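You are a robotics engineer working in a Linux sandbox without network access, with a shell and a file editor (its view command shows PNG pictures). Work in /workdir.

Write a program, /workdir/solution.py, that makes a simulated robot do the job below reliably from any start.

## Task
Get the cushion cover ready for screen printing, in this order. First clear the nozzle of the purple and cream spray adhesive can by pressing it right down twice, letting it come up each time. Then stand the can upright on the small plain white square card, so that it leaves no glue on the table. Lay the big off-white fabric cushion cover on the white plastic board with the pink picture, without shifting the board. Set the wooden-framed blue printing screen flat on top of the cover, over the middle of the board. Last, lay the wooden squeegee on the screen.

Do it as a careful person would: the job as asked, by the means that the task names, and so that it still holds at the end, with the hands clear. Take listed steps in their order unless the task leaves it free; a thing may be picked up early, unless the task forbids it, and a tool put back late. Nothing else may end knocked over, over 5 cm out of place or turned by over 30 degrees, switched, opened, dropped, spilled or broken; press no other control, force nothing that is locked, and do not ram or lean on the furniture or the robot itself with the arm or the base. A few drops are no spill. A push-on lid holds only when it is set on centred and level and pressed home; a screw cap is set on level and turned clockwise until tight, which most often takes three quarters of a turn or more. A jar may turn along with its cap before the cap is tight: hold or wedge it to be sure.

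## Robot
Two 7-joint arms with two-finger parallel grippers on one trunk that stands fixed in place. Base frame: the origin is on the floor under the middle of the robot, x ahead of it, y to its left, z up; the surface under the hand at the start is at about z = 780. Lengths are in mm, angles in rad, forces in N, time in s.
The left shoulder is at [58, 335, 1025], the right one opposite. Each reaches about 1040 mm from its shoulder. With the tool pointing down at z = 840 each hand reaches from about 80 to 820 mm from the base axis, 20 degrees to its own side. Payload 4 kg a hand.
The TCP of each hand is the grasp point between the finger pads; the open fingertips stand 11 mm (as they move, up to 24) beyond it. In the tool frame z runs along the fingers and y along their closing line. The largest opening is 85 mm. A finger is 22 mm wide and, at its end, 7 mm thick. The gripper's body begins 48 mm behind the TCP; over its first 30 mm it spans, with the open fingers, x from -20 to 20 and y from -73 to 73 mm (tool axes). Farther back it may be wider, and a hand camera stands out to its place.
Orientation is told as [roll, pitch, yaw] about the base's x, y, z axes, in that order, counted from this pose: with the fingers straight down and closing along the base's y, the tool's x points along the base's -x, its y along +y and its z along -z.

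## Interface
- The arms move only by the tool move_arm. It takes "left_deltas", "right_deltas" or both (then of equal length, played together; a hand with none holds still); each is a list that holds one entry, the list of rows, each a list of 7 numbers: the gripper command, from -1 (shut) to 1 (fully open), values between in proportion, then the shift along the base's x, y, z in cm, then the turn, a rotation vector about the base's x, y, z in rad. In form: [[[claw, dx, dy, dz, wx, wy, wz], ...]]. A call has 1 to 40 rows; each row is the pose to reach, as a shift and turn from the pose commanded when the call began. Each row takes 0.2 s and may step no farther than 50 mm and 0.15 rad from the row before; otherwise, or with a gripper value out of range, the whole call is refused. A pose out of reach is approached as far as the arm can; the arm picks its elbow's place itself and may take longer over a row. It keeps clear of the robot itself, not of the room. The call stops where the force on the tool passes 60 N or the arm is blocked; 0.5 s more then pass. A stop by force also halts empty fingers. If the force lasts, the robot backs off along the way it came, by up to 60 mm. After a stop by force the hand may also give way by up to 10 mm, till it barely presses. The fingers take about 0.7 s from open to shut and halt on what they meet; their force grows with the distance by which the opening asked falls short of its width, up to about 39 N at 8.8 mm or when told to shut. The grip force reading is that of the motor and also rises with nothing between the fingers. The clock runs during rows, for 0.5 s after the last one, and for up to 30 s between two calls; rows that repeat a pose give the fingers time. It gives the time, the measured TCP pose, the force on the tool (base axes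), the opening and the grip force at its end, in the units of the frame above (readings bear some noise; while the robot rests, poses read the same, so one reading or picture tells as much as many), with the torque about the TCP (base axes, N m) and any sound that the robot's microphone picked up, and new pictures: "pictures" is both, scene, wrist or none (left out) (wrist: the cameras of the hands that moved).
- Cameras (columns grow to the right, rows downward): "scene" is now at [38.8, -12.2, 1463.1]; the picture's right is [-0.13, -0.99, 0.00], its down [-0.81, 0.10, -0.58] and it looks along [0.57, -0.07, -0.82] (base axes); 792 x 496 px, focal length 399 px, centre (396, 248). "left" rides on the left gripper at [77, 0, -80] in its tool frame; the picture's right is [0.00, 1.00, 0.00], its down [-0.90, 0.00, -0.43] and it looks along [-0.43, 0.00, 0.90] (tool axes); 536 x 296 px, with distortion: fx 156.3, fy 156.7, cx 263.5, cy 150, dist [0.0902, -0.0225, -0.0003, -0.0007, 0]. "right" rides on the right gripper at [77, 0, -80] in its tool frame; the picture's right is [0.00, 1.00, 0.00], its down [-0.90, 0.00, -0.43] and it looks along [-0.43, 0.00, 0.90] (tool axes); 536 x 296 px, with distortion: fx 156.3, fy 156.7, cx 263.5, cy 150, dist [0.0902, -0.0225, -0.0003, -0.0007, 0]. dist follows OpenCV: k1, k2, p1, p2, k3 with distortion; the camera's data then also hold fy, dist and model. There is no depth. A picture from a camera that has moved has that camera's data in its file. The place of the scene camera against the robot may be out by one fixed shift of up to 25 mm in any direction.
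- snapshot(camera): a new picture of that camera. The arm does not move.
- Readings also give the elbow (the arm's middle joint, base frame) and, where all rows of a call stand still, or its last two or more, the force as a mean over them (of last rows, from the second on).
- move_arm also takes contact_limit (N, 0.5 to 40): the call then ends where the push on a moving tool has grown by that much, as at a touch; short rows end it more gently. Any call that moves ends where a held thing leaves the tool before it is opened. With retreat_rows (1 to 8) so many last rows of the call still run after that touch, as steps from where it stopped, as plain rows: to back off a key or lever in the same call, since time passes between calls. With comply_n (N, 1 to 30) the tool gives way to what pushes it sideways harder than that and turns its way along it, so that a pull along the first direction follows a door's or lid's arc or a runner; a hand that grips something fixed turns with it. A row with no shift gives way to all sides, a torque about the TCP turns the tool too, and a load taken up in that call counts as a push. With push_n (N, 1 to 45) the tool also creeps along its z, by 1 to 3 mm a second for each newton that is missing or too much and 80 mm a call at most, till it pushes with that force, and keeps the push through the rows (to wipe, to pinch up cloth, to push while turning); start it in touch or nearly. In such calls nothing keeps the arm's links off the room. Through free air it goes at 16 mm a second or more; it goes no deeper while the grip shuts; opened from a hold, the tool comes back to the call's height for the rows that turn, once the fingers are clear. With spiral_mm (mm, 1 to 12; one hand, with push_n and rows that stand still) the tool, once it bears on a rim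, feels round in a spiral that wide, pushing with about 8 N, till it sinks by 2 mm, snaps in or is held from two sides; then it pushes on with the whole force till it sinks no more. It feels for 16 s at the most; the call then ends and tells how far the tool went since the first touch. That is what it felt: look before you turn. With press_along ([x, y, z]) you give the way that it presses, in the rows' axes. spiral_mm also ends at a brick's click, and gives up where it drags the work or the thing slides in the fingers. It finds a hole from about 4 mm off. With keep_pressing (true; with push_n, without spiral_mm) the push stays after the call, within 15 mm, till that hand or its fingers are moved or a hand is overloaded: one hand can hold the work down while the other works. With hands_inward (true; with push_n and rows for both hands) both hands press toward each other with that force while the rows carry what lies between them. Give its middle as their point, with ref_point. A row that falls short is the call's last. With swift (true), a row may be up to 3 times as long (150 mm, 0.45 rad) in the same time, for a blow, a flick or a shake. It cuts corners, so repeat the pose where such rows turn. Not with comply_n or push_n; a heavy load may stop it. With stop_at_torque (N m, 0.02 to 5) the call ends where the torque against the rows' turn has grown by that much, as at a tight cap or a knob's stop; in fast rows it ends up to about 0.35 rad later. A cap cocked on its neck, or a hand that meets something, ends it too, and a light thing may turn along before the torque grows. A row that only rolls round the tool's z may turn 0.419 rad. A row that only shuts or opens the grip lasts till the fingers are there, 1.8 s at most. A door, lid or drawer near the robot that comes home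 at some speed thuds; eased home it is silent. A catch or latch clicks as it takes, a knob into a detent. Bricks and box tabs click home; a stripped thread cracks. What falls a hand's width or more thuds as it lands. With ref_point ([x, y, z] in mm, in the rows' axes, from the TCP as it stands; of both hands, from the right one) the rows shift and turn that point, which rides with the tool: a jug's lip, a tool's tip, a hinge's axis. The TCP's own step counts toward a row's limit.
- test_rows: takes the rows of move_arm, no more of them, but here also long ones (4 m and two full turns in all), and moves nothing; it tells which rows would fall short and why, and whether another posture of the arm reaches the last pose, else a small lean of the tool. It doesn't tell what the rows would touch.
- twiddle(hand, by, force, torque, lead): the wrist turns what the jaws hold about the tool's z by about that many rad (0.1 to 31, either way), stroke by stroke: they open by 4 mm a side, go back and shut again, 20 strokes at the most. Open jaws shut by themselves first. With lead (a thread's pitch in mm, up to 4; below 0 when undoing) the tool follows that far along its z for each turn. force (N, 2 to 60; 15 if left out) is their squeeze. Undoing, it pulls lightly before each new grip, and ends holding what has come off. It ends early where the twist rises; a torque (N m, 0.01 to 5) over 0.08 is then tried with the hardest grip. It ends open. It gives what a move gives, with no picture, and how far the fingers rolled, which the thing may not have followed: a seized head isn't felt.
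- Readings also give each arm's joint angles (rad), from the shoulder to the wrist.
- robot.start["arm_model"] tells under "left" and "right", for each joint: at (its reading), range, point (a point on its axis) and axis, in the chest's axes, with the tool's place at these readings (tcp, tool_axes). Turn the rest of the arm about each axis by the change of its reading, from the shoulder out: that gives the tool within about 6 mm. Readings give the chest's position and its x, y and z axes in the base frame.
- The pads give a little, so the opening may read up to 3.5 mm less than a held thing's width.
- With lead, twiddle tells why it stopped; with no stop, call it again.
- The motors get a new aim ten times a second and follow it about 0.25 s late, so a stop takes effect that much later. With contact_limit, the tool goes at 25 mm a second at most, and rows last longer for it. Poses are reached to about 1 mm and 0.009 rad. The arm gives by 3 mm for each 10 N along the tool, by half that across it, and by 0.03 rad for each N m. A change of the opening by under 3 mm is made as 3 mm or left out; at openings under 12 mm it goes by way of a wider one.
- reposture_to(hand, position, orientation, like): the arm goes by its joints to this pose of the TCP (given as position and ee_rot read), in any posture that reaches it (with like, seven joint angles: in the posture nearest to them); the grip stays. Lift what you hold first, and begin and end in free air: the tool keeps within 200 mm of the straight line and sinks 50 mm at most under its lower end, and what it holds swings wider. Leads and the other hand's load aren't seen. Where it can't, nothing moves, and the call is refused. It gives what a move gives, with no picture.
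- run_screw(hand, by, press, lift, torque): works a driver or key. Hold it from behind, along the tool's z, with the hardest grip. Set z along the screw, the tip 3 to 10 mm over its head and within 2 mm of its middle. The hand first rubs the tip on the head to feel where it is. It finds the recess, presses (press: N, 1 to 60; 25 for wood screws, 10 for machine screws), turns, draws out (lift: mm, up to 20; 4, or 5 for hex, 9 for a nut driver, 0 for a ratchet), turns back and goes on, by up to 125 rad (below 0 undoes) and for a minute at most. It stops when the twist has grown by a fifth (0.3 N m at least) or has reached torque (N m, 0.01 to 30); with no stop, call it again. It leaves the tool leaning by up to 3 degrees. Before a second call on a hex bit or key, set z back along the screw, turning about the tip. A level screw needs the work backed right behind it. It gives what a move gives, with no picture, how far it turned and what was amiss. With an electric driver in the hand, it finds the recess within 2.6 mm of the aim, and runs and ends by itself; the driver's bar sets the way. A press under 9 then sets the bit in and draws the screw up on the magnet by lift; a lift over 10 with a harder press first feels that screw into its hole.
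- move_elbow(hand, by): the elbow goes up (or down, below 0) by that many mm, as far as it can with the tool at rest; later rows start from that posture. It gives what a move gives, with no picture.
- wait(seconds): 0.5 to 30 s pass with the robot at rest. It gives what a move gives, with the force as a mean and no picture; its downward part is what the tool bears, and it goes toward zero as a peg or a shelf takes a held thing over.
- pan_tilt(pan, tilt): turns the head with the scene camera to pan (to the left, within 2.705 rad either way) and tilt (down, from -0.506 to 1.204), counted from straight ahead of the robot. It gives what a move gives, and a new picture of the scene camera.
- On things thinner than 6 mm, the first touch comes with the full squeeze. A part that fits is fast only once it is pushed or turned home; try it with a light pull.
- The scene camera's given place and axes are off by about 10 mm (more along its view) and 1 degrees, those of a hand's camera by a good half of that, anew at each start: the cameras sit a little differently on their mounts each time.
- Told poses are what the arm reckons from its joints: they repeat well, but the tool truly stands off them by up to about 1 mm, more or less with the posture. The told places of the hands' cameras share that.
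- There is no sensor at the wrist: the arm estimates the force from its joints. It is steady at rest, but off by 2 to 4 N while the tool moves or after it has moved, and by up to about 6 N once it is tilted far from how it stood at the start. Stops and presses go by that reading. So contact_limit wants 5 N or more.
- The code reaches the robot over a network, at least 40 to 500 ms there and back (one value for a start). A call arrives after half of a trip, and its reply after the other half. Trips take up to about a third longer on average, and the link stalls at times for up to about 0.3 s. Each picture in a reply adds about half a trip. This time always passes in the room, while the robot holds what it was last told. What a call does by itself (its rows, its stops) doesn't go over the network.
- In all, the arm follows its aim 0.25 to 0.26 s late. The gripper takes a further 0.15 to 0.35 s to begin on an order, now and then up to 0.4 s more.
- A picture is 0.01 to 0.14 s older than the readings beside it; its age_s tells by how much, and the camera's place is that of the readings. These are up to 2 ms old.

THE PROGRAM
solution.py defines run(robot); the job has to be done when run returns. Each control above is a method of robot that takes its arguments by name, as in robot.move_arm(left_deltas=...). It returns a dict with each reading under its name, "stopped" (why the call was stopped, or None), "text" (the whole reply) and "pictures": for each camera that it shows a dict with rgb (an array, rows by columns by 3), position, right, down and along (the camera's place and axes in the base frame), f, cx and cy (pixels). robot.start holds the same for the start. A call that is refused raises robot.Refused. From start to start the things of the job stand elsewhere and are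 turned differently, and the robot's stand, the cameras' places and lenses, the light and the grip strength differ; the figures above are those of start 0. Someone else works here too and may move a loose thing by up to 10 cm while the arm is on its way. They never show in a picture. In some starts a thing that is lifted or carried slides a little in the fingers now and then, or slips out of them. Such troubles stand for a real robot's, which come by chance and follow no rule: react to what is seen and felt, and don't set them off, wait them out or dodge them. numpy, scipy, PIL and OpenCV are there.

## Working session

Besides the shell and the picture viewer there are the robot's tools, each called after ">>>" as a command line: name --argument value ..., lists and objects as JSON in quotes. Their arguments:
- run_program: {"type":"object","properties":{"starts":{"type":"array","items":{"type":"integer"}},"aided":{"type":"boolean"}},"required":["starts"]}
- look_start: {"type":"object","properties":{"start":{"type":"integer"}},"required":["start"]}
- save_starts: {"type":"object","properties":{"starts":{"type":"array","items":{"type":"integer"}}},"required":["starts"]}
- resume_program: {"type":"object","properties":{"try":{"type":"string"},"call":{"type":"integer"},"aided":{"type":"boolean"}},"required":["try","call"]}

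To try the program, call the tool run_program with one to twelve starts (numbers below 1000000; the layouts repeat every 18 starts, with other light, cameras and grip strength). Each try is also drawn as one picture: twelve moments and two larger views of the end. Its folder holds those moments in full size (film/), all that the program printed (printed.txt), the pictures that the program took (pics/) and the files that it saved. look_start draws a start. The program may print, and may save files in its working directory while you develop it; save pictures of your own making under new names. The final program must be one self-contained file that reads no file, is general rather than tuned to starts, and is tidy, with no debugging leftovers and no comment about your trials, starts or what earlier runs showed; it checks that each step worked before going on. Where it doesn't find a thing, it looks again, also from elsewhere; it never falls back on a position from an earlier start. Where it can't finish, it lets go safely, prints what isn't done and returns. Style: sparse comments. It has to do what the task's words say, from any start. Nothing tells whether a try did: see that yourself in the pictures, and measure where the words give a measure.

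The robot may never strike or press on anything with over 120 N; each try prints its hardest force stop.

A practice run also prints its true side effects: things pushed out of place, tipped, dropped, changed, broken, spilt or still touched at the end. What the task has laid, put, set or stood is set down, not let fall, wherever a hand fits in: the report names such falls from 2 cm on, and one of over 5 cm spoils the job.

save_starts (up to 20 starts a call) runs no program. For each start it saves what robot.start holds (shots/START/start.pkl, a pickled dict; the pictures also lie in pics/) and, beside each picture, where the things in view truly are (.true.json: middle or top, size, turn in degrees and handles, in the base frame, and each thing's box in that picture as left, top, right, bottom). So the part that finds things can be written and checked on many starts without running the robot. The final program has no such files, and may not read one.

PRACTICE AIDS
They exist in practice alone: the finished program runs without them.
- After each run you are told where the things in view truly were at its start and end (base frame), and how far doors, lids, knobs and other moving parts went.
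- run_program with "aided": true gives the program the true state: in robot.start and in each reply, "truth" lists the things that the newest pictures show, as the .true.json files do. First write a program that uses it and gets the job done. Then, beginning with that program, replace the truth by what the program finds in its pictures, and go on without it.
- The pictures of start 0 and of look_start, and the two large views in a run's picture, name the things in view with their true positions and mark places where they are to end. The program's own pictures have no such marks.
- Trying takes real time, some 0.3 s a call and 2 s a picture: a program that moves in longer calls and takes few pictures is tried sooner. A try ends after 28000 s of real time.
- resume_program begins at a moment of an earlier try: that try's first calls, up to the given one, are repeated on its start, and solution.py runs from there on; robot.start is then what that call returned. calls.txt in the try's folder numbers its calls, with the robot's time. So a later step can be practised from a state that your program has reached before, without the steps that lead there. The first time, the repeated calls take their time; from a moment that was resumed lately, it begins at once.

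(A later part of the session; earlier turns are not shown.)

>>> run_program --starts '[220,226,310,316,308,309,321,322,320,307]'

```text
start 220: the program ran to its end; ended at 327 s after 190 calls; force stops 0; side effects: none; picture: runs/016_start220/film.png
truly, at the start (base frame, mm): spray nozzle middle [797.0, 188.0, 1009.0], slid to -0.0 (shut 0.0, open 3.0); spray adhesive can middle [797.0, 188.0, 888.0], turned -154.0 degrees; test card middle [805.0, -9.0, 781.0], turned -82.0 degrees; calico cushion cover middle [433.0, -314.0, 781.0], its own corners [[676.0, -553.0, 782.0], [677.0, -83.0, 781.0], [190.0, -83.0, 782.0], [189.0, -550.0, 782.0]], 100% lying open; plastic board middle [331.0, 171.0, 781.0], turned -91.0 degrees; printing screen middle [306.0, 647.0, 791.0], turned -168.0 degrees; squeegee middle [640.0, 394.0, 791.0], turned 90.0 degrees
truly, at the end (base frame, mm): spray nozzle middle [806.0, -10.0, 1010.0], slid to -0.0 (shut 0.0, open 3.0); spray adhesive can middle [806.0, -10.0, 890.0], turned -166.0 degrees; test card middle [805.0, -9.0, 781.0], turned -82.0 degrees; calico cushion cover middle [375.0, 177.0, 782.0], its own corners [[615.0, -63.0, 784.0], [609.0, 395.0, 794.0], [146.0, 405.0, 776.0], [131.0, -54.0, 767.0]], 100% lying open; plastic board middle [331.0, 171.0, 781.0], turned -91.0 degrees; printing screen middle [333.0, 171.0, 795.0], turned 88.0 degrees; squeegee middle [335.0, 170.0, 796.0], turned 148.0 degrees; masking tape roll middle [443.0, -629.0, 803.0], turned 110.0 degrees
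truly, parts that move: spray nozzle slides from 0 (shut) to 3 (open) mm: -0 at the start, -0 to -0 on the way, -0 at the end

start 226: the program ran to its end; ended at 300 s after 204 calls; force stops 0; side effects: none; picture: runs/016_start226/film.png
truly, at the start (base frame, mm): spray nozzle middle [920.0, 75.0, 1009.0], slid to -0.0 (shut 0.0, open 3.0); spray adhesive can middle [920.0, 75.0, 888.0], turned 165.0 degrees; test card middle [698.0, -25.0, 781.0], turned 0.0 degrees; calico cushion cover middle [433.0, -364.0, 781.0], its own corners [[676.0, -603.0, 782.0], [677.0, -133.0, 781.0], [190.0, -133.0, 781.0], [189.0, -600.0, 782.0]], 100% lying open; plastic board middle [336.0, 96.0, 781.0], turned 94.0 degrees; printing screen middle [396.0, 434.0, 791.0], turned 90.0 degrees; squeegee middle [640.0, 344.0, 791.0], turned 90.0 degrees
truly, at the end (base frame, mm): spray nozzle middle [741.0, -25.0, 1010.0], slid to -0.0 (shut 0.0, open 3.0); spray adhesive can middle [741.0, -25.0, 890.0], turned 159.0 degrees; test card middle [698.0, -25.0, 781.0], turned 0.0 degrees; calico cushion cover middle [373.0, 104.0, 782.0], its own corners [[614.0, -136.0, 783.0], [609.0, 322.0, 781.0], [145.0, 332.0, 762.0], [130.0, -128.0, 768.0]], 100% lying open; plastic board middle [335.0, 94.0, 781.0], turned 94.0 degrees; printing screen middle [337.0, 95.0, 795.0], turned 95.0 degrees; squeegee middle [479.0, 214.0, 816.0], turned 138.0 degrees; masking tape roll middle [443.0, -679.0, 803.0], turned 110.0 degrees
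truly, parts that move: spray nozzle slides from 0 (shut) to 3 (open) mm: -0 at the start, -0 to -0 on the way, -0 at the end
Trouble: no hand can take the squeegee where it has to go.
Trouble: no hand can take the squeegee where it has to go.
Trouble: no hand can take the squeegee where it has to go.
Trouble: no hand can take the squeegee where it has to go.
Not done: lay the squeegee on the screen.

start 310: the program ran to its end; ended at 314 s after 225 calls; force stops 0; side effects: none; picture: runs/016_start310/film.png
truly, at the start (base frame, mm): spray nozzle middle [797.0, 188.0, 1009.0], slid to -0.0 (shut 0.0, open 3.0); spray adhesive can middle [797.0, 188.0, 888.0], turned -154.0 degrees; test card middle [805.0, -9.0, 781.0], turned -82.0 degrees; calico cushion cover middle [433.0, -314.0, 781.0], its own corners [[676.0, -553.0, 782.0], [677.0, -83.0, 781.0], [190.0, -83.0, 782.0], [189.0, -550.0, 782.0]], 100% lying open; plastic board middle [331.0, 171.0, 781.0], turned -91.0 degrees; printing screen middle [306.0, 647.0, 791.0], turned -168.0 degrees; squeegee middle [640.0, 394.0, 791.0], turned 90.0 degrees
truly, at the end (base frame, mm): spray nozzle middle [806.0, -6.0, 1010.0], slid to -0.0 (shut 0.0, open 3.0); spray adhesive can middle [806.0, -6.0, 890.0], turned -167.0 degrees; test card middle [805.0, -9.0, 781.0], turned -82.0 degrees; calico cushion cover middle [383.0, 187.0, 782.0], its own corners [[629.0, -47.0, 781.0], [615.0, 416.0, 781.0], [148.0, 411.0, 764.0], [143.0, -50.0, 772.0]], 100% lying open; plastic board middle [331.0, 171.0, 781.0], turned -91.0 degrees; printing screen middle [327.0, 172.0, 795.0], turned 89.0 degrees; squeegee middle [323.0, 174.0, 796.0], turned 149.0 degrees; masking tape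 roll middle [443.0, -629.0, 803.0], turned 110.0 degrees
truly, parts that move: spray nozzle slides from 0 (shut) to 3 (open) mm: -0 at the start, -0 to -0 on the way, -0 at the end

start 316: the program ran to its end; ended at 283 s after 200 calls; force stops 0; side effects: none; picture: runs/016_start316/film.png
truly, at the start (base frame, mm): spray nozzle middle [920.0, 75.0, 1009.0], slid to -0.0 (shut 0.0, open 3.0); spray adhesive can middle [920.0, 75.0, 888.0], turned 165.0 degrees; test card middle [698.0, -25.0, 781.0], turned 0.0 degrees; calico cushion cover middle [433.0, -364.0, 781.0], its own corners [[676.0, -603.0, 782.0], [677.0, -133.0, 781.0], [190.0, -133.0, 781.0], [189.0, -600.0, 782.0]], 100% lying open; plastic board middle [336.0, 96.0, 781.0], turned 94.0 degrees; printing screen middle [396.0, 434.0, 791.0], turned 90.0 degrees; squeegee middle [640.0, 344.0, 791.0], turned 90.0 degrees
truly, at the end (base frame, mm): spray nozzle middle [741.0, -25.0, 1010.0], slid to -0.0 (shut 0.0, open 3.0); spray adhesive can middle [741.0, -25.0, 890.0], turned 154.0 degrees; test card middle [698.0, -25.0, 781.0], turned -1.0 degrees; calico cushion cover middle [370.0, 104.0, 782.0], its own corners [[610.0, -137.0, 785.0], [603.0, 326.0, 781.0], [147.0, 331.0, 762.0], [125.0, -126.0, 768.0]], 100% lying open; plastic board middle [336.0, 96.0, 781.0], turned 94.0 degrees; printing screen middle [336.0, 97.0, 795.0], turned 94.0 degrees; squeegee middle [337.0, 99.0, 796.0], turned 139.0 degrees; masking tape roll middle [443.0, -679.0, 803.0], turned 110.0 degrees
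truly, parts that move: spray nozzle slides from 0 (shut) to 3 (open) mm: -0 at the start, -0 to -0 on the way, -0 at the end

start 308: the program ran to its end; ended at 324 s after 207 calls; force stops 0; side effects: none; picture: runs/016_start308/film.png
truly, at the start (base frame, mm): spray nozzle middle [733.0, -6.0, 1009.0], slid to -0.0 (shut 0.0, open 3.0); spray adhesive can middle [733.0, -6.0, 888.0], turned 80.0 degrees; test card middle [887.0, -199.0, 781.0], turned -4.0 degrees; calico cushion cover middle [433.0, -364.0, 781.0], its own corners [[676.0, -603.0, 782.0], [677.0, -133.0, 781.0], [190.0, -133.0, 782.0], [189.0, -600.0, 782.0]], 100% lying open; plastic board middle [346.0, 60.0, 781.0], turned 94.0 degrees; printing screen middle [400.0, 500.0, 791.0], turned -171.0 degrees; squeegee middle [640.0, 344.0, 791.0], turned 90.0 degrees
truly, at the end (base frame, mm): spray nozzle middle [887.0, -197.0, 1010.0], slid to -0.0 (shut 0.0, open 3.0); spray adhesive can middle [887.0, -197.0, 890.0], turned 57.0 degrees; test card middle [887.0, -199.0, 781.0], turned -4.0 degrees; calico cushion cover middle [373.0, 69.0, 782.0], its own corners [[617.0, -168.0, 782.0], [607.0, 289.0, 781.0], [147.0, 292.0, 760.0], [132.0, -166.0, 768.0]], 100% lying open; printing screen middle [345.0, 60.0, 795.0], turned 95.0 degrees; squeegee middle [345.0, 60.0, 796.0], turned 140.0 degrees; masking tape roll middle [443.0, -679.0, 803.0], turned 110.0 degrees
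truly, parts that move: spray nozzle slides from 0 (shut) to 3 (open) mm: -0 at the start, -0 to -0 on the way, -0 at the end

start 309: the program ran to its end; ended at 274 s after 190 calls; force stops 0; side effects: none; picture: runs/016_start309/film.png
truly, at the start (base frame, mm): spray nozzle middle [750.0, 95.0, 1009.0], slid to -0.0 (shut 0.0, open 3.0); spray adhesive can middle [750.0, 95.0, 888.0], turned -80.0 degrees; test card middle [993.0, -157.0, 781.0], turned -12.0 degrees; calico cushion cover middle [433.0, -514.0, 781.0], its own corners [[676.0, -753.0, 782.0], [677.0, -283.0, 781.0], [190.0, -283.0, 782.0], [189.0, -750.0, 782.0]], 100% lying open; plastic board middle [353.0, -7.0, 781.0], turned 149.0 degrees; printing screen middle [374.0, 494.0, 791.0], turned -171.0 degrees; squeegee middle [640.0, 194.0, 791.0], turned 90.0 degrees
truly, at the end (base frame, mm): spray nozzle middle [968.0, -169.0, 1010.0], slid to -0.0 (shut 0.0, open 3.0); spray adhesive can middle [968.0, -169.0, 890.0], turned -103.0 degrees; test card middle [993.0, -157.0, 781.0], turned -12.0 degrees; calico cushion cover middle [375.0, 1.0, 782.0], its own corners [[619.0, -237.0, 783.0], [606.0, 225.0, 792.0], [156.0, 227.0, 762.0], [134.0, -233.0, 768.0]], 100% lying open; plastic board middle [353.0, -7.0, 781.0], turned 149.0 degrees; printing screen middle [352.0, -5.0, 795.0], turned 149.0 degrees; squeegee middle [355.0, -8.0, 796.0], turned 89.0 degrees
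truly, parts that move: spray nozzle slides from 0 (shut) to 3 (open) mm: -0 at the start, -0 to -0 on the way, -0 at the end; rubber drum of the hand roller turns from -36000 (shut) to 36000 (open) degrees: -0.2 at the start, -0.2 to -0.2 on the way, -0.2 at the end

start 321: the program ran to its end; ended at 317 s after 227 calls; force stops 0; side effects: none; picture: runs/016_start321/film.png
truly, at the start (base frame, mm): spray nozzle middle [776.0, -62.0, 1009.0], slid to -0.0 (shut 0.0, open 3.0); spray adhesive can middle [776.0, -62.0, 888.0], turned 99.0 degrees; test card middle [1009.0, -262.0, 781.0], turned -86.0 degrees; calico cushion cover middle [433.0, -514.0, 781.0], its own corners [[676.0, -753.0, 782.0], [677.0, -283.0, 781.0], [190.0, -283.0, 782.0], [189.0, -750.0, 782.0]], 100% lying open; plastic board middle [361.0, -64.0, 781.0], turned -90.0 degrees; printing screen middle [346.0, 371.0, 791.0], turned -166.0 degrees; squeegee middle [640.0, 194.0, 791.0], turned 90.0 degrees
truly, at the end (base frame, mm): spray nozzle middle [982.0, -262.0, 1010.0], slid to -0.0 (shut 0.0, open 3.0); spray adhesive can middle [982.0, -262.0, 890.0], turned 84.0 degrees; test card middle [1009.0, -262.0, 781.0], turned -86.0 degrees; calico cushion cover middle [375.0, -56.0, 782.0], its own corners [[619.0, -292.0, 783.0], [608.0, 164.0, 781.0], [149.0, 161.0, 775.0], [135.0, -290.0, 768.0]], 100% lying open; printing screen middle [360.0, -66.0, 795.0], turned -90.0 degrees; squeegee middle [359.0, -62.0, 796.0], turned 135.0 degrees
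truly, parts that move: spray nozzle slides from 0 (shut) to 3 (open) mm: -0 at the start, -0 to -0 on the way, -0 at the end

start 322: the program ran to its end; ended at 270 s after 185 calls; force stops 0; side effects: none; picture: runs/016_start322/film.png
truly, at the start (base frame, mm): spray nozzle middle [561.0, -107.0, 1009.0], slid to -0.0 (shut 0.0, open 3.0); spray adhesive can middle [561.0, -107.0, 888.0], turned -6.0 degrees; test card middle [328.0, 132.0, 781.0], turned 30.0 degrees; calico cushion cover middle [867.0, 514.0, 781.0], its own corners [[624.0, 753.0, 782.0], [623.0, 283.0, 781.0], [1110.0, 283.0, 782.0], [1111.0, 750.0, 782.0]], 100% lying open; plastic board middle [905.0, 121.0, 781.0], turned 93.0 degrees; printing screen middle [947.0, -326.0, 791.0], turned 88.0 degrees; squeegee middle [660.0, -194.0, 791.0], turned -90.0 degrees
truly, at the end (base frame, mm): spray nozzle middle [328.0, 133.0, 1010.0], slid to -0.0 (shut 0.0, open 3.0); spray adhesive can middle [328.0, 133.0, 890.0], turned -35.0 degrees; test card middle [328.0, 132.0, 781.0], turned 29.0 degrees; calico cushion cover middle [892.0, 117.0, 783.0], its own corners [[647.0, 350.0, 781.0], [664.0, -117.0, 782.0], [1108.0, -113.0, 781.0], [1134.0, 352.0, 782.0]], 97% lying open; printing screen middle [907.0, 123.0, 795.0], turned 92.0 degrees; squeegee middle [905.0, 121.0, 796.0], turned 17.0 degrees
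truly, parts that move: spray nozzle slides from 0 (shut) to 3 (open) mm: -0 at the start, -0 to -0 on the way, -0 at the end

start 320: the program ran to its end; ended at 298 s after 189 calls; force stops 0; side effects: none; picture: runs/016_start320/film.png
truly, at the start (base frame, mm): spray nozzle middle [938.0, 134.0, 1009.0], slid to -0.0 (shut 0.0, open 3.0); spray adhesive can middle [938.0, 134.0, 888.0], turned -154.0 degrees; test card middle [919.0, -56.0, 781.0], turned -68.0 degrees; calico cushion cover middle [433.0, -314.0, 781.0], its own corners [[676.0, -553.0, 782.0], [677.0, -83.0, 781.0], [191.0, -83.0, 782.0], [189.0, -550.0, 782.0]], 100% lying open; plastic board middle [356.0, 177.0, 781.0], turned -90.0 degrees; printing screen middle [464.0, 663.0, 791.0], turned 90.0 degrees; squeegee middle [640.0, 394.0, 791.0], turned 90.0 degrees
truly, at the end (base frame, mm): spray nozzle middle [911.0, -49.0, 1010.0], slid to -0.0 (shut 0.0, open 3.0); spray adhesive can middle [911.0, -49.0, 890.0], turned -164.0 degrees; test card middle [919.0, -56.0, 781.0], turned -68.0 degrees; calico cushion cover middle [371.0, 184.0, 782.0], its own corners [[612.0, -57.0, 783.0], [606.0, 401.0, 791.0], [147.0, 409.0, 757.0], [131.0, -47.0, 758.0]], 100% lying open; printing screen middle [356.0, 177.0, 795.0], turned 90.0 degrees; squeegee middle [359.0, 175.0, 796.0], turned 90.0 degrees; masking tape roll middle [443.0, -629.0, 803.0], turned 110.0 degrees
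truly, parts that move: spray nozzle slides from 0 (shut) to 3 (open) mm: -0 at the start, -0 to -0 on the way, -0 at the end

start 307: the program ran to its end; ended at 280 s after 188 calls; force stops 0; side effects: none; picture: runs/016_start307/film.png
truly, at the start (base frame, mm): spray nozzle middle [777.0, -10.0, 1009.0], slid to -0.0 (shut 0.0, open 3.0); spray adhesive can middle [777.0, -10.0, 888.0], turned 164.0 degrees; test card middle [970.0, -135.0, 781.0], turned 21.0 degrees; calico cushion cover middle [433.0, -364.0, 781.0], its own corners [[676.0, -603.0, 782.0], [677.0, -133.0, 781.0], [191.0, -133.0, 782.0], [189.0, -600.0, 782.0]], 100% lying open; plastic board middle [395.0, 49.0, 781.0], turned -97.0 degrees; printing screen middle [466.0, 659.0, 791.0], turned 83.0 degrees; squeegee middle [640.0, 344.0, 791.0], turned 90.0 degrees; masking tape roll middle [444.0, -679.0, 803.0], turned 110.0 degrees
truly, at the end (base frame, mm): spray nozzle middle [960.0, -127.0, 1010.0], slid to -0.0 (shut 0.0, open 3.0); spray adhesive can middle [960.0, -127.0, 890.0], turned 153.0 degrees; test card middle [970.0, -135.0, 781.0], turned 21.0 degrees; calico cushion cover middle [394.0, 62.0, 782.0], its own corners [[628.0, -185.0, 783.0], [639.0, 275.0, 791.0], [175.0, 294.0, 781.0], [144.0, -162.0, 768.0]], 100% lying open; printing screen middle [396.0, 50.0, 795.0], turned 83.0 degrees; squeegee middle [397.0, 49.0, 796.0], turned 83.0 degrees; masking tape roll middle [444.0, -679.0, 803.0], turned 110.0 degrees
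truly, parts that move: spray nozzle slides from 0 (shut) to 3 (open) mm: -0 at the start, -0 to -0 on the way, -0 at the end
```

```bash
cd /workdir && ls && wc -l src/*.py && python dev/sum.py 016 | head -150; grep -c . /tmp/p3.txt; grep STUCK /tmp/p3.txt
```

```text
__pycache__
dev
mk.sh
mkd.sh
mont.py
pics
runs
shots
solution.py
src
start0
tab.py
view
   91 src/a_head.py
  137 src/b_arm.py
  169 src/c_motion.py
  164 src/d_view.py
  170 src/e_find.py
  129 src/f_eyes.py
  137 src/g_can.py
  206 src/h_flat.py
  202 src/i_cover.py
   47 src/j_run.py
 1452 total
== 220 (L4) T325 g44 droop0.01 el1195 press1 stand1 move4 drag1 | 
   66 spot card -> None  ; 70 spot card -> None  ; 73 spot card -> None  ; 204   play 1 r[ 224. -112.  812.] F[-0.  1. -2.] w0.0 el1399..STOP stopped in row 1 (right hand): the held thing left the tool; the comma  g35 ; 212 pinch w2.5 True ; drawn 1.00 w2.5 w2.2
== 226 (L10) T299 g42 droop0.02 el1215 press1 stand1 move9 drag1 | Trouble: no hand can take the squeegee where it has to go.
Trouble: no hand can take the squeegee where it has to go.
Trouble: no hand can take the squeegee where it has to go.
Trouble: no hand can ta
   178   play 1 r[ 227. -160.  813.] F[-2. -0. -2.] w0.0 el1387..STOP stopped in row 1 (right hand): the held thing left the tool; the comma  g0 ; 186 pinch w2.3 True ; drawn 1.00 w2.3 w2.3 ; 236   play 7 l[355. 309. 843.] F[-1.  2. -0.] w0.0 el1423 er..STOP stopped in row 7 (left hand): the held thing left the tool; the comman  g34 ; 289   play 7 l[454. 194. 848.] F[-2.  1.  0.] w31.9 el1392 e..STOP stopped in row 4 (left hand): the held thing left the tool; the comman  g42 ; 290   play 7 l[454. 194. 848.] F[-1.  0.  2.] w31.9 el1392 e..STOP stopped in row 2 (left hand): the force on the tool changed by as much  g42 ; 290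 lower left 814.61 -> False  ; 294 spot squeegee -> None  ; 299 plan_move RAISED Stuck('no hand can take the squeegee where it has to go') ; 299 plan_move RAISED Stuck('no hand can take the squeegee where it has to go') ; 299 plan_move RAISED Stuck('no hand can take the squeegee where it has to go') ; 299 plan_move RAISED Stuck('no hand can take the squeegee where it has to go')
== 307 (L1) T280 g40 droop0.01 el1197 press1 stand1 move4 drag1 | 
   68 spot card -> None  ; 71 spot card -> None  ; 166 pinch w4.8 True ; drawn 1.00 w2.5 w3.1 ; 209   play 6 l[451. 525. 843.] F[ 1. -0.  0.] w0.0 el1383 er..STOP stopped in row 6 (left hand): the held thing left the tool; the comman  g32
== 308 (L2) T323 g42 droop0.08 el1223 press1 stand1 move5 drag1 | 
   94   play 7 r[ 888. -198.  925.] F[2. 0. 4.] w64.1 el1250 er..STOP stopped in row 7 (right hand): the force on the tool changed by as muc  g40 ; 95 lower right 917.00 -> False  ; 203 pinch w2.4 w4.3 True ; drawn 1.00 w2.4 w2.9 ; 250   play 6 l[500. 622. 843.] F[-0.  1. -1.] w0.0 el1342 er..STOP stopped in row 6 (left hand): the held thing left the tool; the comman  g34
== 309 (L3) T273 g40 droop0.01 el1196 press1 stand1 move4 drag1 | 
   57 spot card -> None  ; 60 spot card -> None  ; 62 spot card -> None  ; 171 pinch w2.2 w4.1 True ; drawn 1.00 w2.2 w2.2
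== 310 (L4) T314 g23 droop0.15 el1195 press1 stand2 move5 drag1 | 
   61   play 7 r[797. 189. 950.] F[ 1.  1. -0.] w64.0 el1229 er..STOP stopped in row 4 (right hand): the force on the tool changed by as muc  g22 ; 61 lower right 917.00 -> False  ; 85 spot card -> None  ; 87 spot card -> None  ; 89 spot card -> None  ; 199 pinch w4.4 w3.2 True ; drawn 1.00 w2.9 w2.9 ; 250   play 8 l[498. 385. 828.] F[-1.  1.  1.] w27.9 el1371 e..STOP stopped in row 5 (left hand): the force on the tool changed by as much  g23 ; 252   play 5 l[498. 386. 828.] F[1. 1. 0.] w27.9 el1371 err ..STOP stopped in row 3 (left hand): the force on the tool changed by as much  g22 ; 252 lower left 805.13 -> False  ; 262   play 8 l[499. 390. 816.] F[-1. -0.  4.] w54.0 el1367 e..STOP stopped in row 8 (left hand): the force on the tool changed by as much  g0 ; 263   play 3 l[499. 390. 815.] F[-1.  0.  5.] w54.0 el1366 e..STOP stopped in row 3 (left hand): the force on the tool changed by as much  g0 ; 263 lower left 805.13 -> False 
== 316 (L10) T282 g22 droop0.12 el1213 press1 stand1 move5 drag1 | 
   96   play 6 l[394. 570. 844.] F[-1.  1. -1.] w0.0 el1392 err..STOP stopped in row 6 (left hand): the held thing left the tool; the comman  g16 ; 186 pinch w2.7 w3.6 True ; drawn 1.00 w2.7 w3.2
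== 320 (L14) T296 g26 droop0.03 el1188 press1 stand1 move4 drag1 | 
   180   play 1 r[ 227. -112.  812.] F[-1.  1.  0.] w0.0 el1399..STOP stopped in row 1 (right hand): the held thing left the tool; the comma  g0 ; 188 pinch w2.4 True ; drawn 1.00 w3.2 w2.0
== 321 (L15) T316 g24 droop0.04 el1193 press1 stand2 move5 drag1 | 
   66   play 7 r[778. -64. 949.] F[-1. -2. -0.] w64.0 el1297 er..STOP stopped in row 3 (right hand): the force on the tool changed by as muc  g23 ; 66 lower right 917.00 -> False  ; 98 spot card -> None  ; 100 spot card -> None  ; 102 spot card -> None  ; 213 pinch w3.2 w3.2 True ; drawn 1.00 w3.2 w2.8 ; 256   play 7 l[493. 454. 843.] F[-2.  0.  0.] w0.0 el1376 er..STOP stopped in row 4 (left hand): the held thing left the tool; the comman  g19
== 322 (L16) T269 g36 droop0.13 el1101 press1 stand1 move4 drag1 | 
   165 pinch w3.2 w1.9 True ; drawn 1.00 w3.2 w1.9 ; 221   play 7 r[900. -15. 820.] F[-1. -2. -3.] w28.2 el1144 e..STOP stopped in row 7 (right hand): the force on the tool changed by as muc  g36 ; 222 lower right 810.86 -> False 
58
18 cov(583,-414) boa(558,30) scr(523,390) can(850,-41) car(989,-277) b-10 1s park scr (0,180) c0.01 | STUCK no hand can take the squeegee where it has to go
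```

```bash
cd /workdir && cat src/a_head.py src/b_arm.py src/c_motion.py
```

```text
"""Get a cushion cover ready for screen printing. Lengths in mm, angles in rad, base frame."""
import itertools
from collections import namedtuple

import cv2
import numpy as np
from scipy import ndimage
from scipy.optimize import least_squares
from scipy.spatial.transform import Rotation

HANDS = ("left", "right")
OTHER = {"left": "right", "right": "left"}
SIDE = {"left": 1, "right": -1}
UP = np.array([0.0, 0.0, 1.0])
TABLE = 780.0
OPEN = 85.0
FRONT = 130.0  # what lies nearer may touch the arms' columns

CAN_RADIUS, NOZZLE_TOP = 32.5, TABLE + 236
BAR = 30.0
SIZE = {"card": (210, 210), "board": (408, 287), "cover": (487, 470), "screen": (380, 300), "squeegee": (180, 92)}


class Stuck(Exception):
    """A step cannot be carried out."""


# ---------------------------------------------------------------- geometry

def norm(v):
    return float(np.linalg.norm(v))


def unit(v):
    return np.asarray(v, float) / norm(v)


def way(angle):
    return np.array([np.cos(angle), np.sin(angle), 0.0])


def heading(v):
    return float(np.arctan2(v[1], v[0]))


def wrap(angle, period=2 * np.pi):
    return (angle + period / 2) % period - period / 2


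def at(p, z=0.0):
    return np.array([p[0], p[1], z], float)


def cross(a, b):
    return np.array([a[1] * b[2] - a[2] * b[1], a[2] * b[0] - a[0] * b[2], a[0] * b[1] - a[1] * b[0]])


def rotation(vector):
    return cv2.Rodrigues(np.asarray(vector, float))[0]


def turn_between(a, b):
    return Rotation.from_matrix(b @ a.T).as_rotvec()


def rz(a):
    c, s = np.cos(a), np.sin(a)
    return np.array([[c, -s, 0], [s, c, 0], [0, 0, 1]])


def ry(a):
    c, s = np.cos(a), np.sin(a)
    return np.array([[c, 0, s], [0, 1, 0], [-s, 0, c]])


def tool(twist, lean=0.0, toward=None):
    """Tool axes: fingers down with the camera toward `twist`, then leaned to point `toward`."""
    axis = cross(way(twist if toward is None else toward), UP)
    return rotation(lean * axis) @ rz(twist) @ np.diag([1.0, -1.0, -1.0])


def swing_twist(R):
    axis = cross(-UP, R[:, 2])
    swing = axis / (norm(axis) + 1e-12) * np.arctan2(norm(axis), -R[2, 2])
    return swing, heading((rotation(-swing) @ R)[:, 0])


def tip_length(jaw):
    """How far the fingertips stand beyond the TCP at this opening."""
    return 24 - 57.15 * (0.995 - np.sqrt(1 - (jaw / 114.3 - 0.103) ** 2))


# ---------------------------------------------------------------- arm model

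SHOULDER = {hand: np.array([60.0, 332.0 * SIDE[hand], 1025.0]) for hand in HANDS}
UPPER_ARM, FOREARM, WRIST = 420.8, 314.4, 309.5
JOINT_LIMIT = np.array([3.0, 2.15, 3.0, 2.47, 3.0, 2.0, 3.0])
JOINT_SIGN = {"left": np.array([-1, 1, 1, 1, 1, 1, 1]), "right": np.array([1, 1, -1, 1, -1, 1, -1])}
FLANGE = np.diag([-1.0, -1.0, 1.0])
BASE_POSE = np.diag([-1.0, 1.0, -1.0])
HAND_BALLS = np.array([[0, 0, -309, 50], [0, 0, -255, 47], [0, 0, -200, 47], [0, 0, -150, 47], [0, 0, -105, 40],
                       [58, 25, -170, 25], [58, -25, -170, 25], [80, 0, -92, 30],
                       [0, 42, -68, 26], [0, -42, -68, 26]], float)
MAST = np.array([[-50, 0, z, 70] for z in range(900, 1400, 100)] + [[0, 0, 1470, 100]], float)


def ball_line(a, b, count, radius):
    return np.column_stack([a + np.outer(np.arange(count) / (count - 1), b - a), np.full(count, radius)])


def forward(hand, q):
    """Elbow, TCP and tool axes at the joint angles q."""
    a = np.asarray(q) * JOINT_SIGN[hand]
    R = rz(a[0]) @ ry(a[1]) @ rz(a[2])
    elbow = SHOULDER[hand] + UPPER_ARM * R[:, 2]
    R = R @ ry(a[3])
    wrist = elbow + FOREARM * R[:, 2]
    R = R @ rz(a[4]) @ ry(a[5]) @ rz(a[6]) @ FLANGE
    return elbow, wrist + WRIST * R[:, 2], R


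def zyz(M, sign):
    return [np.arctan2(sign * M[1, 2], sign * M[0, 2]), sign * np.arccos(np.clip(M[2, 2], -1, 1)),
            np.arctan2(sign * M[2, 1], -sign * M[2, 0])]


def inverse(hand, p, R, swivel=0.0, like=None):
    """Joint angles with the elbow up, swung outward by `swivel`; None where the pose is out of reach."""
    d = p - WRIST * R[:, 2] - SHOULDER[hand]
    r = norm(d)
    if not 250 < r < 726:
        return None
    u = d / r
    up = unit(UP - u[2] * u)
    out = np.cos(swivel) * up + np.sin(swivel) * SIDE[hand] * cross(up, u)
    along = (UPPER_ARM ** 2 - FOREARM ** 2 + r * r) / (2 * r)
    upper = (along * u + np.sqrt(UPPER_ARM ** 2 - along ** 2) * out) / UPPER_ARM
    fore = (d - UPPER_ARM * upper) / FOREARM
    hinge = unit(cross(upper, fore))
    W = np.array([cross(hinge, fore), hinge, fore]) @ R @ FLANGE
    roll = 0.0 if like is None else like[4] * JOINT_SIGN[hand][4]
    a = np.array(zyz(np.array([cross(hinge, upper), hinge, upper]).T, 1) + [np.arccos(upper @ fore)]
                 + zyz(W, 1 if W[:, 2] @ way(roll) > 0 else -1))
    return a * JOINT_SIGN[hand] if (np.abs(a) < JOINT_LIMIT).all() else None


def arm_balls(hand, elbow, p, R, jaw):
    """Spheres (x, y, z, r) round the upper arm, forearm, hand and, last, the four of the fingers."""
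    fingers = [[0, s * (jaw / 2 + y), z, r] for y, z, r in ((14, -28, 18), (4, 6, 12)) for s in (-1, 1)]
    own = np.vstack([HAND_BALLS, fingers])
    return np.vstack([ball_line(SHOULDER[hand], elbow, 8, 55)[1:], ball_line(elbow, p - WRIST * R[:, 2], 7, 48)[1:-1],
                      np.column_stack([own[:, :3] @ R.T + p, own[:, 3]])])


def body(hand, q, jaw=OPEN):
    return arm_balls(hand, *forward(hand, q), jaw)


def column(hand):
    return ball_line(SHOULDER[hand] - 260 * UP, SHOULDER[hand], 6, 50)


def gap(a, b):
    if not len(a) or not len(b):
        return np.inf
    return float((np.linalg.norm(a[:, None, :3] - b[None, :, :3], axis=2) - a[:, None, 3] - b[None, :, 3]).min())


def own_gap(hand, balls):
    """Clearance of an arm from the robot's fixed parts."""
    return min(gap(balls, np.vstack([MAST, column(OTHER[hand])])), gap(balls[10:], column(hand)))


def headroom(balls):
    """Clearance of an arm, but for its fingers, from the table."""
    return float((balls[:-4, 2] - balls[:-4, 3]).min() - TABLE)


def strain(q):
    """A cost that grows near a stretched or folded elbow and near the wrist's limits."""
    return (4 * max(0.0, 0.6 - q[3]) + 4 * max(0.0, q[3] - 2.2) + 3 * max(0.0, abs(q[5]) - 1.7)
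            + 1.5 * max(0.0, abs(q[6]) - 2.0) + 0.1 * abs(q[6]))


def effort(hand, poses, jaw, obstacles, reach=990.0):
    """The cost of following these poses (infinite if it cannot be done), and the arm's spheres at each."""
    worst, q, bodies = 0.0, None, []
    for p, R in poses:
        last, q = q, inverse(hand, p, R, like=q)
        if q is None:
            return np.inf, []
        bodies.append(body(hand, q, jaw))
        room = min(own_gap(hand, bodies[-1]), gap(bodies[-1], obstacles), headroom(bodies[-1]) + 25)
        if room < 12:
            return np.inf, []
        whirl = 0.0 if last is None else max(0.0, abs(q[4] - last[4]) - 0.5)
        worst = max(worst, strain(q) + whirl + max(0.0, 45 - room) / 20 + max(0.0, norm(at(p - SHOULDER[hand])) - reach) / 10)
    return worst, bodies


def turns_smoothly(hand, poses):
    q = None
    for p, R in poses:
        last, q = q, inverse(hand, p, R, like=q)
        if q is None or last is not None and abs(q[6] - last[6]) > 2:
            return False
    return True


def legs(hand, a, b):
    """Postures on the joints' straight way from a to b, so close that the arm takes no detour between them."""
    shares = np.linspace(0, 1, 9)
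    points = np.array([forward(hand, a + s * (b - a))[1] for s in shares])
    chord = points[0] + np.outer(shares, points[-1] - points[0])
    if np.linalg.norm(points - chord, axis=1).max() < 110 and points[:, 2].min() > chord[:, 2].min() - 25:
        return [b]
    return legs(hand, a, (a + b) / 2) + legs(hand, (a + b) / 2, b)


def blend(hand, a, b, s):
    """The pose a fraction s of the way from a to b, twisting the way that the wrist allows."""
    (swing_a, twist_a), (swing_b, twist_b) = swing_twist(a[1]), swing_twist(b[1])
    out_a, out_b = (heading(p - WRIST * R[:, 2] - SHOULDER[hand]) for p, R in (a[:2], b[:2]))
    twist_a, twist_b = out_a + wrap(twist_a - out_a), out_b + wrap(twist_b - out_b)
    if abs(wrap(twist_b - twist_a)) < 1.0:
        twist_b = twist_a + wrap(twist_b - twist_a)
    return a[0] + s * (b[0] - a[0]), rotation(swing_a + s * (swing_b - swing_a)) @ tool(twist_a + s * (twist_b - twist_a))


# ---------------------------------------------------------------- motion

class Arms:
    """Moves the arms. A goal is (position, axes, opening); None or a missing entry keeps what is."""

    def __init__(self, robot):
        self.robot = robot
        self.now = robot.start
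        self.aim = {hand: self.pose(hand) for hand in HANDS}
        self.jaw = {hand: OPEN if self.width(hand) > 80 else 0.0 for hand in HANDS}
        self.obstacles = np.zeros((0, 4))
        self.clicks = 0

    def pose(self, hand):
        R = Rotation.from_euler("xyz", self.now[hand + "_ee_rot"]).as_matrix() @ BASE_POSE
        return np.array(self.now[hand + "_position"], float), R

    def joints(self, hand):
        return np.array(self.now[hand + "_joint angles"], float)

    def width(self, hand):
        return self.now[hand + "_width"]

    def balls(self, hand):
        return arm_balls(hand, np.array(self.now[hand + "_elbow"], float), *self.pose(hand), self.width(hand))

    def whole(self):
        return np.vstack([self.balls(hand) for hand in HANDS] + [column(hand) for hand in HANDS])

    def path(self, goals, step=45.0, turn=0.14, hold=0):
        """Rows (position, axes, opening) through each hand's list of goals, the hands in step."""
        goals = {hand: g if isinstance(g, list) else [g] for hand, g in goals.items()}
        rows = {hand: [] for hand in goals}
        here = {hand: (*self.aim[hand], self.jaw[hand]) for hand in goals}
        for k in range(max(map(len, goals.values()))):
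            there, count = {}, 1
            for hand, g in goals.items():
                given = tuple(g[min(k, len(g) - 1)]) + (None, None)
                there[hand] = tuple(old if new is None else new for old, new in zip(here[hand], given))
                axes = [blend(hand, here[hand], there[hand], s)[1] for s in np.linspace(0, 1, 5)]
                angle = 4 * max(norm(turn_between(a, b)) for a, b in zip(axes, axes[1:]))
                count = max(count, int(np.ceil(max(norm(there[hand][0] - here[hand][0]) / step, angle / turn))))
            for hand in goals:
                rows[hand] += [(*blend(hand, here[hand], there[hand], i / count), there[hand][2])
                               for i in range(1, count + 1)]
            here = there
        return {hand: r + r[-1:] * hold for hand, r in rows.items()}

    def deltas(self, rows):
        def row(hand, p, R, jaw):
            p0, R0 = self.aim[hand]
            return [float(x) for x in (2 * jaw / OPEN - 1, *(p - p0) / 10, *turn_between(R0, R))]
        return {hand + "_deltas": [[row(hand, *r) for r in rs]] for hand, rs in rows.items()}

    def reachable(self, rows):
        every = len(next(iter(rows.values()))) // 40 + 1
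        reply = self.robot.test_rows(**self.deltas({hand: r[::-every][::-1] for hand, r in rows.items()}))
        return "fall short" not in reply["text"]

    def play(self, rows, **options):
        """Runs the rows; False if they were stopped or fell short."""
        for first in range(0, len(next(iter(rows.values()))), 40):
            part = {hand: r[first:first + 40] for hand, r in rows.items()}
            self.now = self.robot.move_arm(**self.deltas(part), **options)
            self.clicks += "click" in str(self.now.get("heard"))
            done = not self.now["stopped"] and "out of reach" not in self.now["text"]
            for hand, r in part.items():
                self.jaw[hand] = r[-1][2]
                loaded = done and "push_n" not in options and norm(self.pose(hand)[0] - r[-1][0]) > 4
                self.aim[hand] = r[-1][:2] if loaded else self.pose(hand)
            if not done:
                return False
        return True

    def move(self, goals, step=45.0, turn=0.14, hold=0, **options):
        return self.play(self.path(goals, step, turn, hold), **options)

    def must(self, goals, **options):
        if not self.move(goals, **options):
            raise Stuck("the arm could not follow its path")

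    def grip(self, hand, jaw):
        self.move({hand: (None, None, jaw)}, hold=2)

    def shift(self, hand, by, **options):
        return self.move({hand: (self.aim[hand][0] + by,)}, **options)

    def lower(self, hand, z):
        """Sets what the hand holds down, the TCP going to height z at the most; False if it bears earlier."""
        for limit in (8, 12, 16):
            before = self.pose(hand)[0][2]
            self.move({hand: (at(self.aim[hand][0], z),)}, step=5, contact_limit=limit)
            now = self.pose(hand)[0][2]
            if now < z + 7 or before - now < 2:
                break
        return now < z + 7

    def clearance(self, hand, q):
        balls = body(hand, q, self.jaw[hand])
        return min(own_gap(hand, balls), gap(balls, self.obstacles), headroom(balls) - 25,
                   (balls[-4:, 2] - balls[-4:, 3]).min() - TABLE - 20, gap(balls, self.balls(OTHER[hand])))

    def posture(self, hand, p, R):
        options = [(swivel, inverse(hand, p, R, swivel)) for swivel in (0, 0.3, -0.3, 0.6, 0.9)]
        options = [(abs(swivel) + strain(q) + max(0, 40 - self.clearance(hand, q)) / 15, k, q)
                   for k, (swivel, q) in enumerate(options) if q is not None]
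        return min(options)[2] if options else None

    def swing(self, hand, q):
        _, p, R = forward(hand, q)
        angles = Rotation.from_matrix(R @ BASE_POSE).as_euler("xyz")
        self.now = self.robot.reposture_to(hand=hand, position=p.tolist(), orientation=angles.tolist(), like=q.tolist())
        self.aim[hand] = self.pose(hand)
        if self.now["stopped"]:
            raise Stuck("the arm met something on its way")

    def routes(self, hand, goal):
        """Lists of postures that lead to the goal posture, the clear and short ones first."""
        def raised(q):
            _, p, R = forward(hand, q)
            found = (inverse(hand, at(p, max(p[2] + 40, z)) - back * unit(at(p - SHOULDER[hand])), R)
                     for z in (NOZZLE_TOP + 90, TABLE + 200) for back in (0, 60, 120))
            return [v for v in found if v is not None][:1]

        def rating(route):
            qs = [start] + route
            ends = min(self.clearance(hand, start), self.clearance(hand, goal))
            least = min(self.clearance(hand, a + s * (b - a)) for a, b in zip(qs, qs[1:]) for s in np.linspace(0, 1, 14))
            return max(0.0, min(45.0, ends - 3) - least) + 0.1 * len(route)

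        start, rest = self.joints(hand), [inverse(hand, *rest_pose(hand))]
        vias = ([], raised(goal), raised(start), raised(start) + raised(goal), rest,
                raised(start) + rest + raised(goal))
        return sorted((via + [goal] for via in vias), key=rating)

    def travel(self, hand, p, R):
        """Takes an empty hand through free air to a pose, in a posture with the elbow up."""
        goal = self.posture(hand, p, R)
        if goal is None:
            raise Stuck("a pose is out of reach")
        if np.abs(goal - self.joints(hand)).max() < 0.25 and self.move({hand: (p, R)}):
            return
        for attempt in range(4):
            route = [self.joints(hand)] + self.routes(hand, goal)[attempt]
            try:
                for q in [q for a, b in zip(route, route[1:]) for q in legs(hand, a, b)]:
                    self.swing(hand, q)
                return
            except self.robot.Refused:
                continue
        self.must({hand: [(at(self.aim[hand][0], max(self.aim[hand][0][2], p[2])),), (p, R)]})

    def rest(self, *hands):
        for hand in hands or HANDS:
            p, R = rest_pose(hand)
            if norm(self.pose(hand)[0] - p) > 10 or norm(turn_between(self.pose(hand)[1], R)) > 0.1:
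                self.travel(hand, p, R)
            if self.jaw[hand] != OPEN:
                self.grip(hand, OPEN)


def rest_pose(hand):
    """High and to the side, with the hand's camera overlooking the table."""
    return np.array([520.0, 450.0 * SIDE[hand], 1150.0]), tool(-0.25 * SIDE[hand], 0.65)


def resting(hand):
    return body(hand, inverse(hand, *rest_pose(hand)))
```

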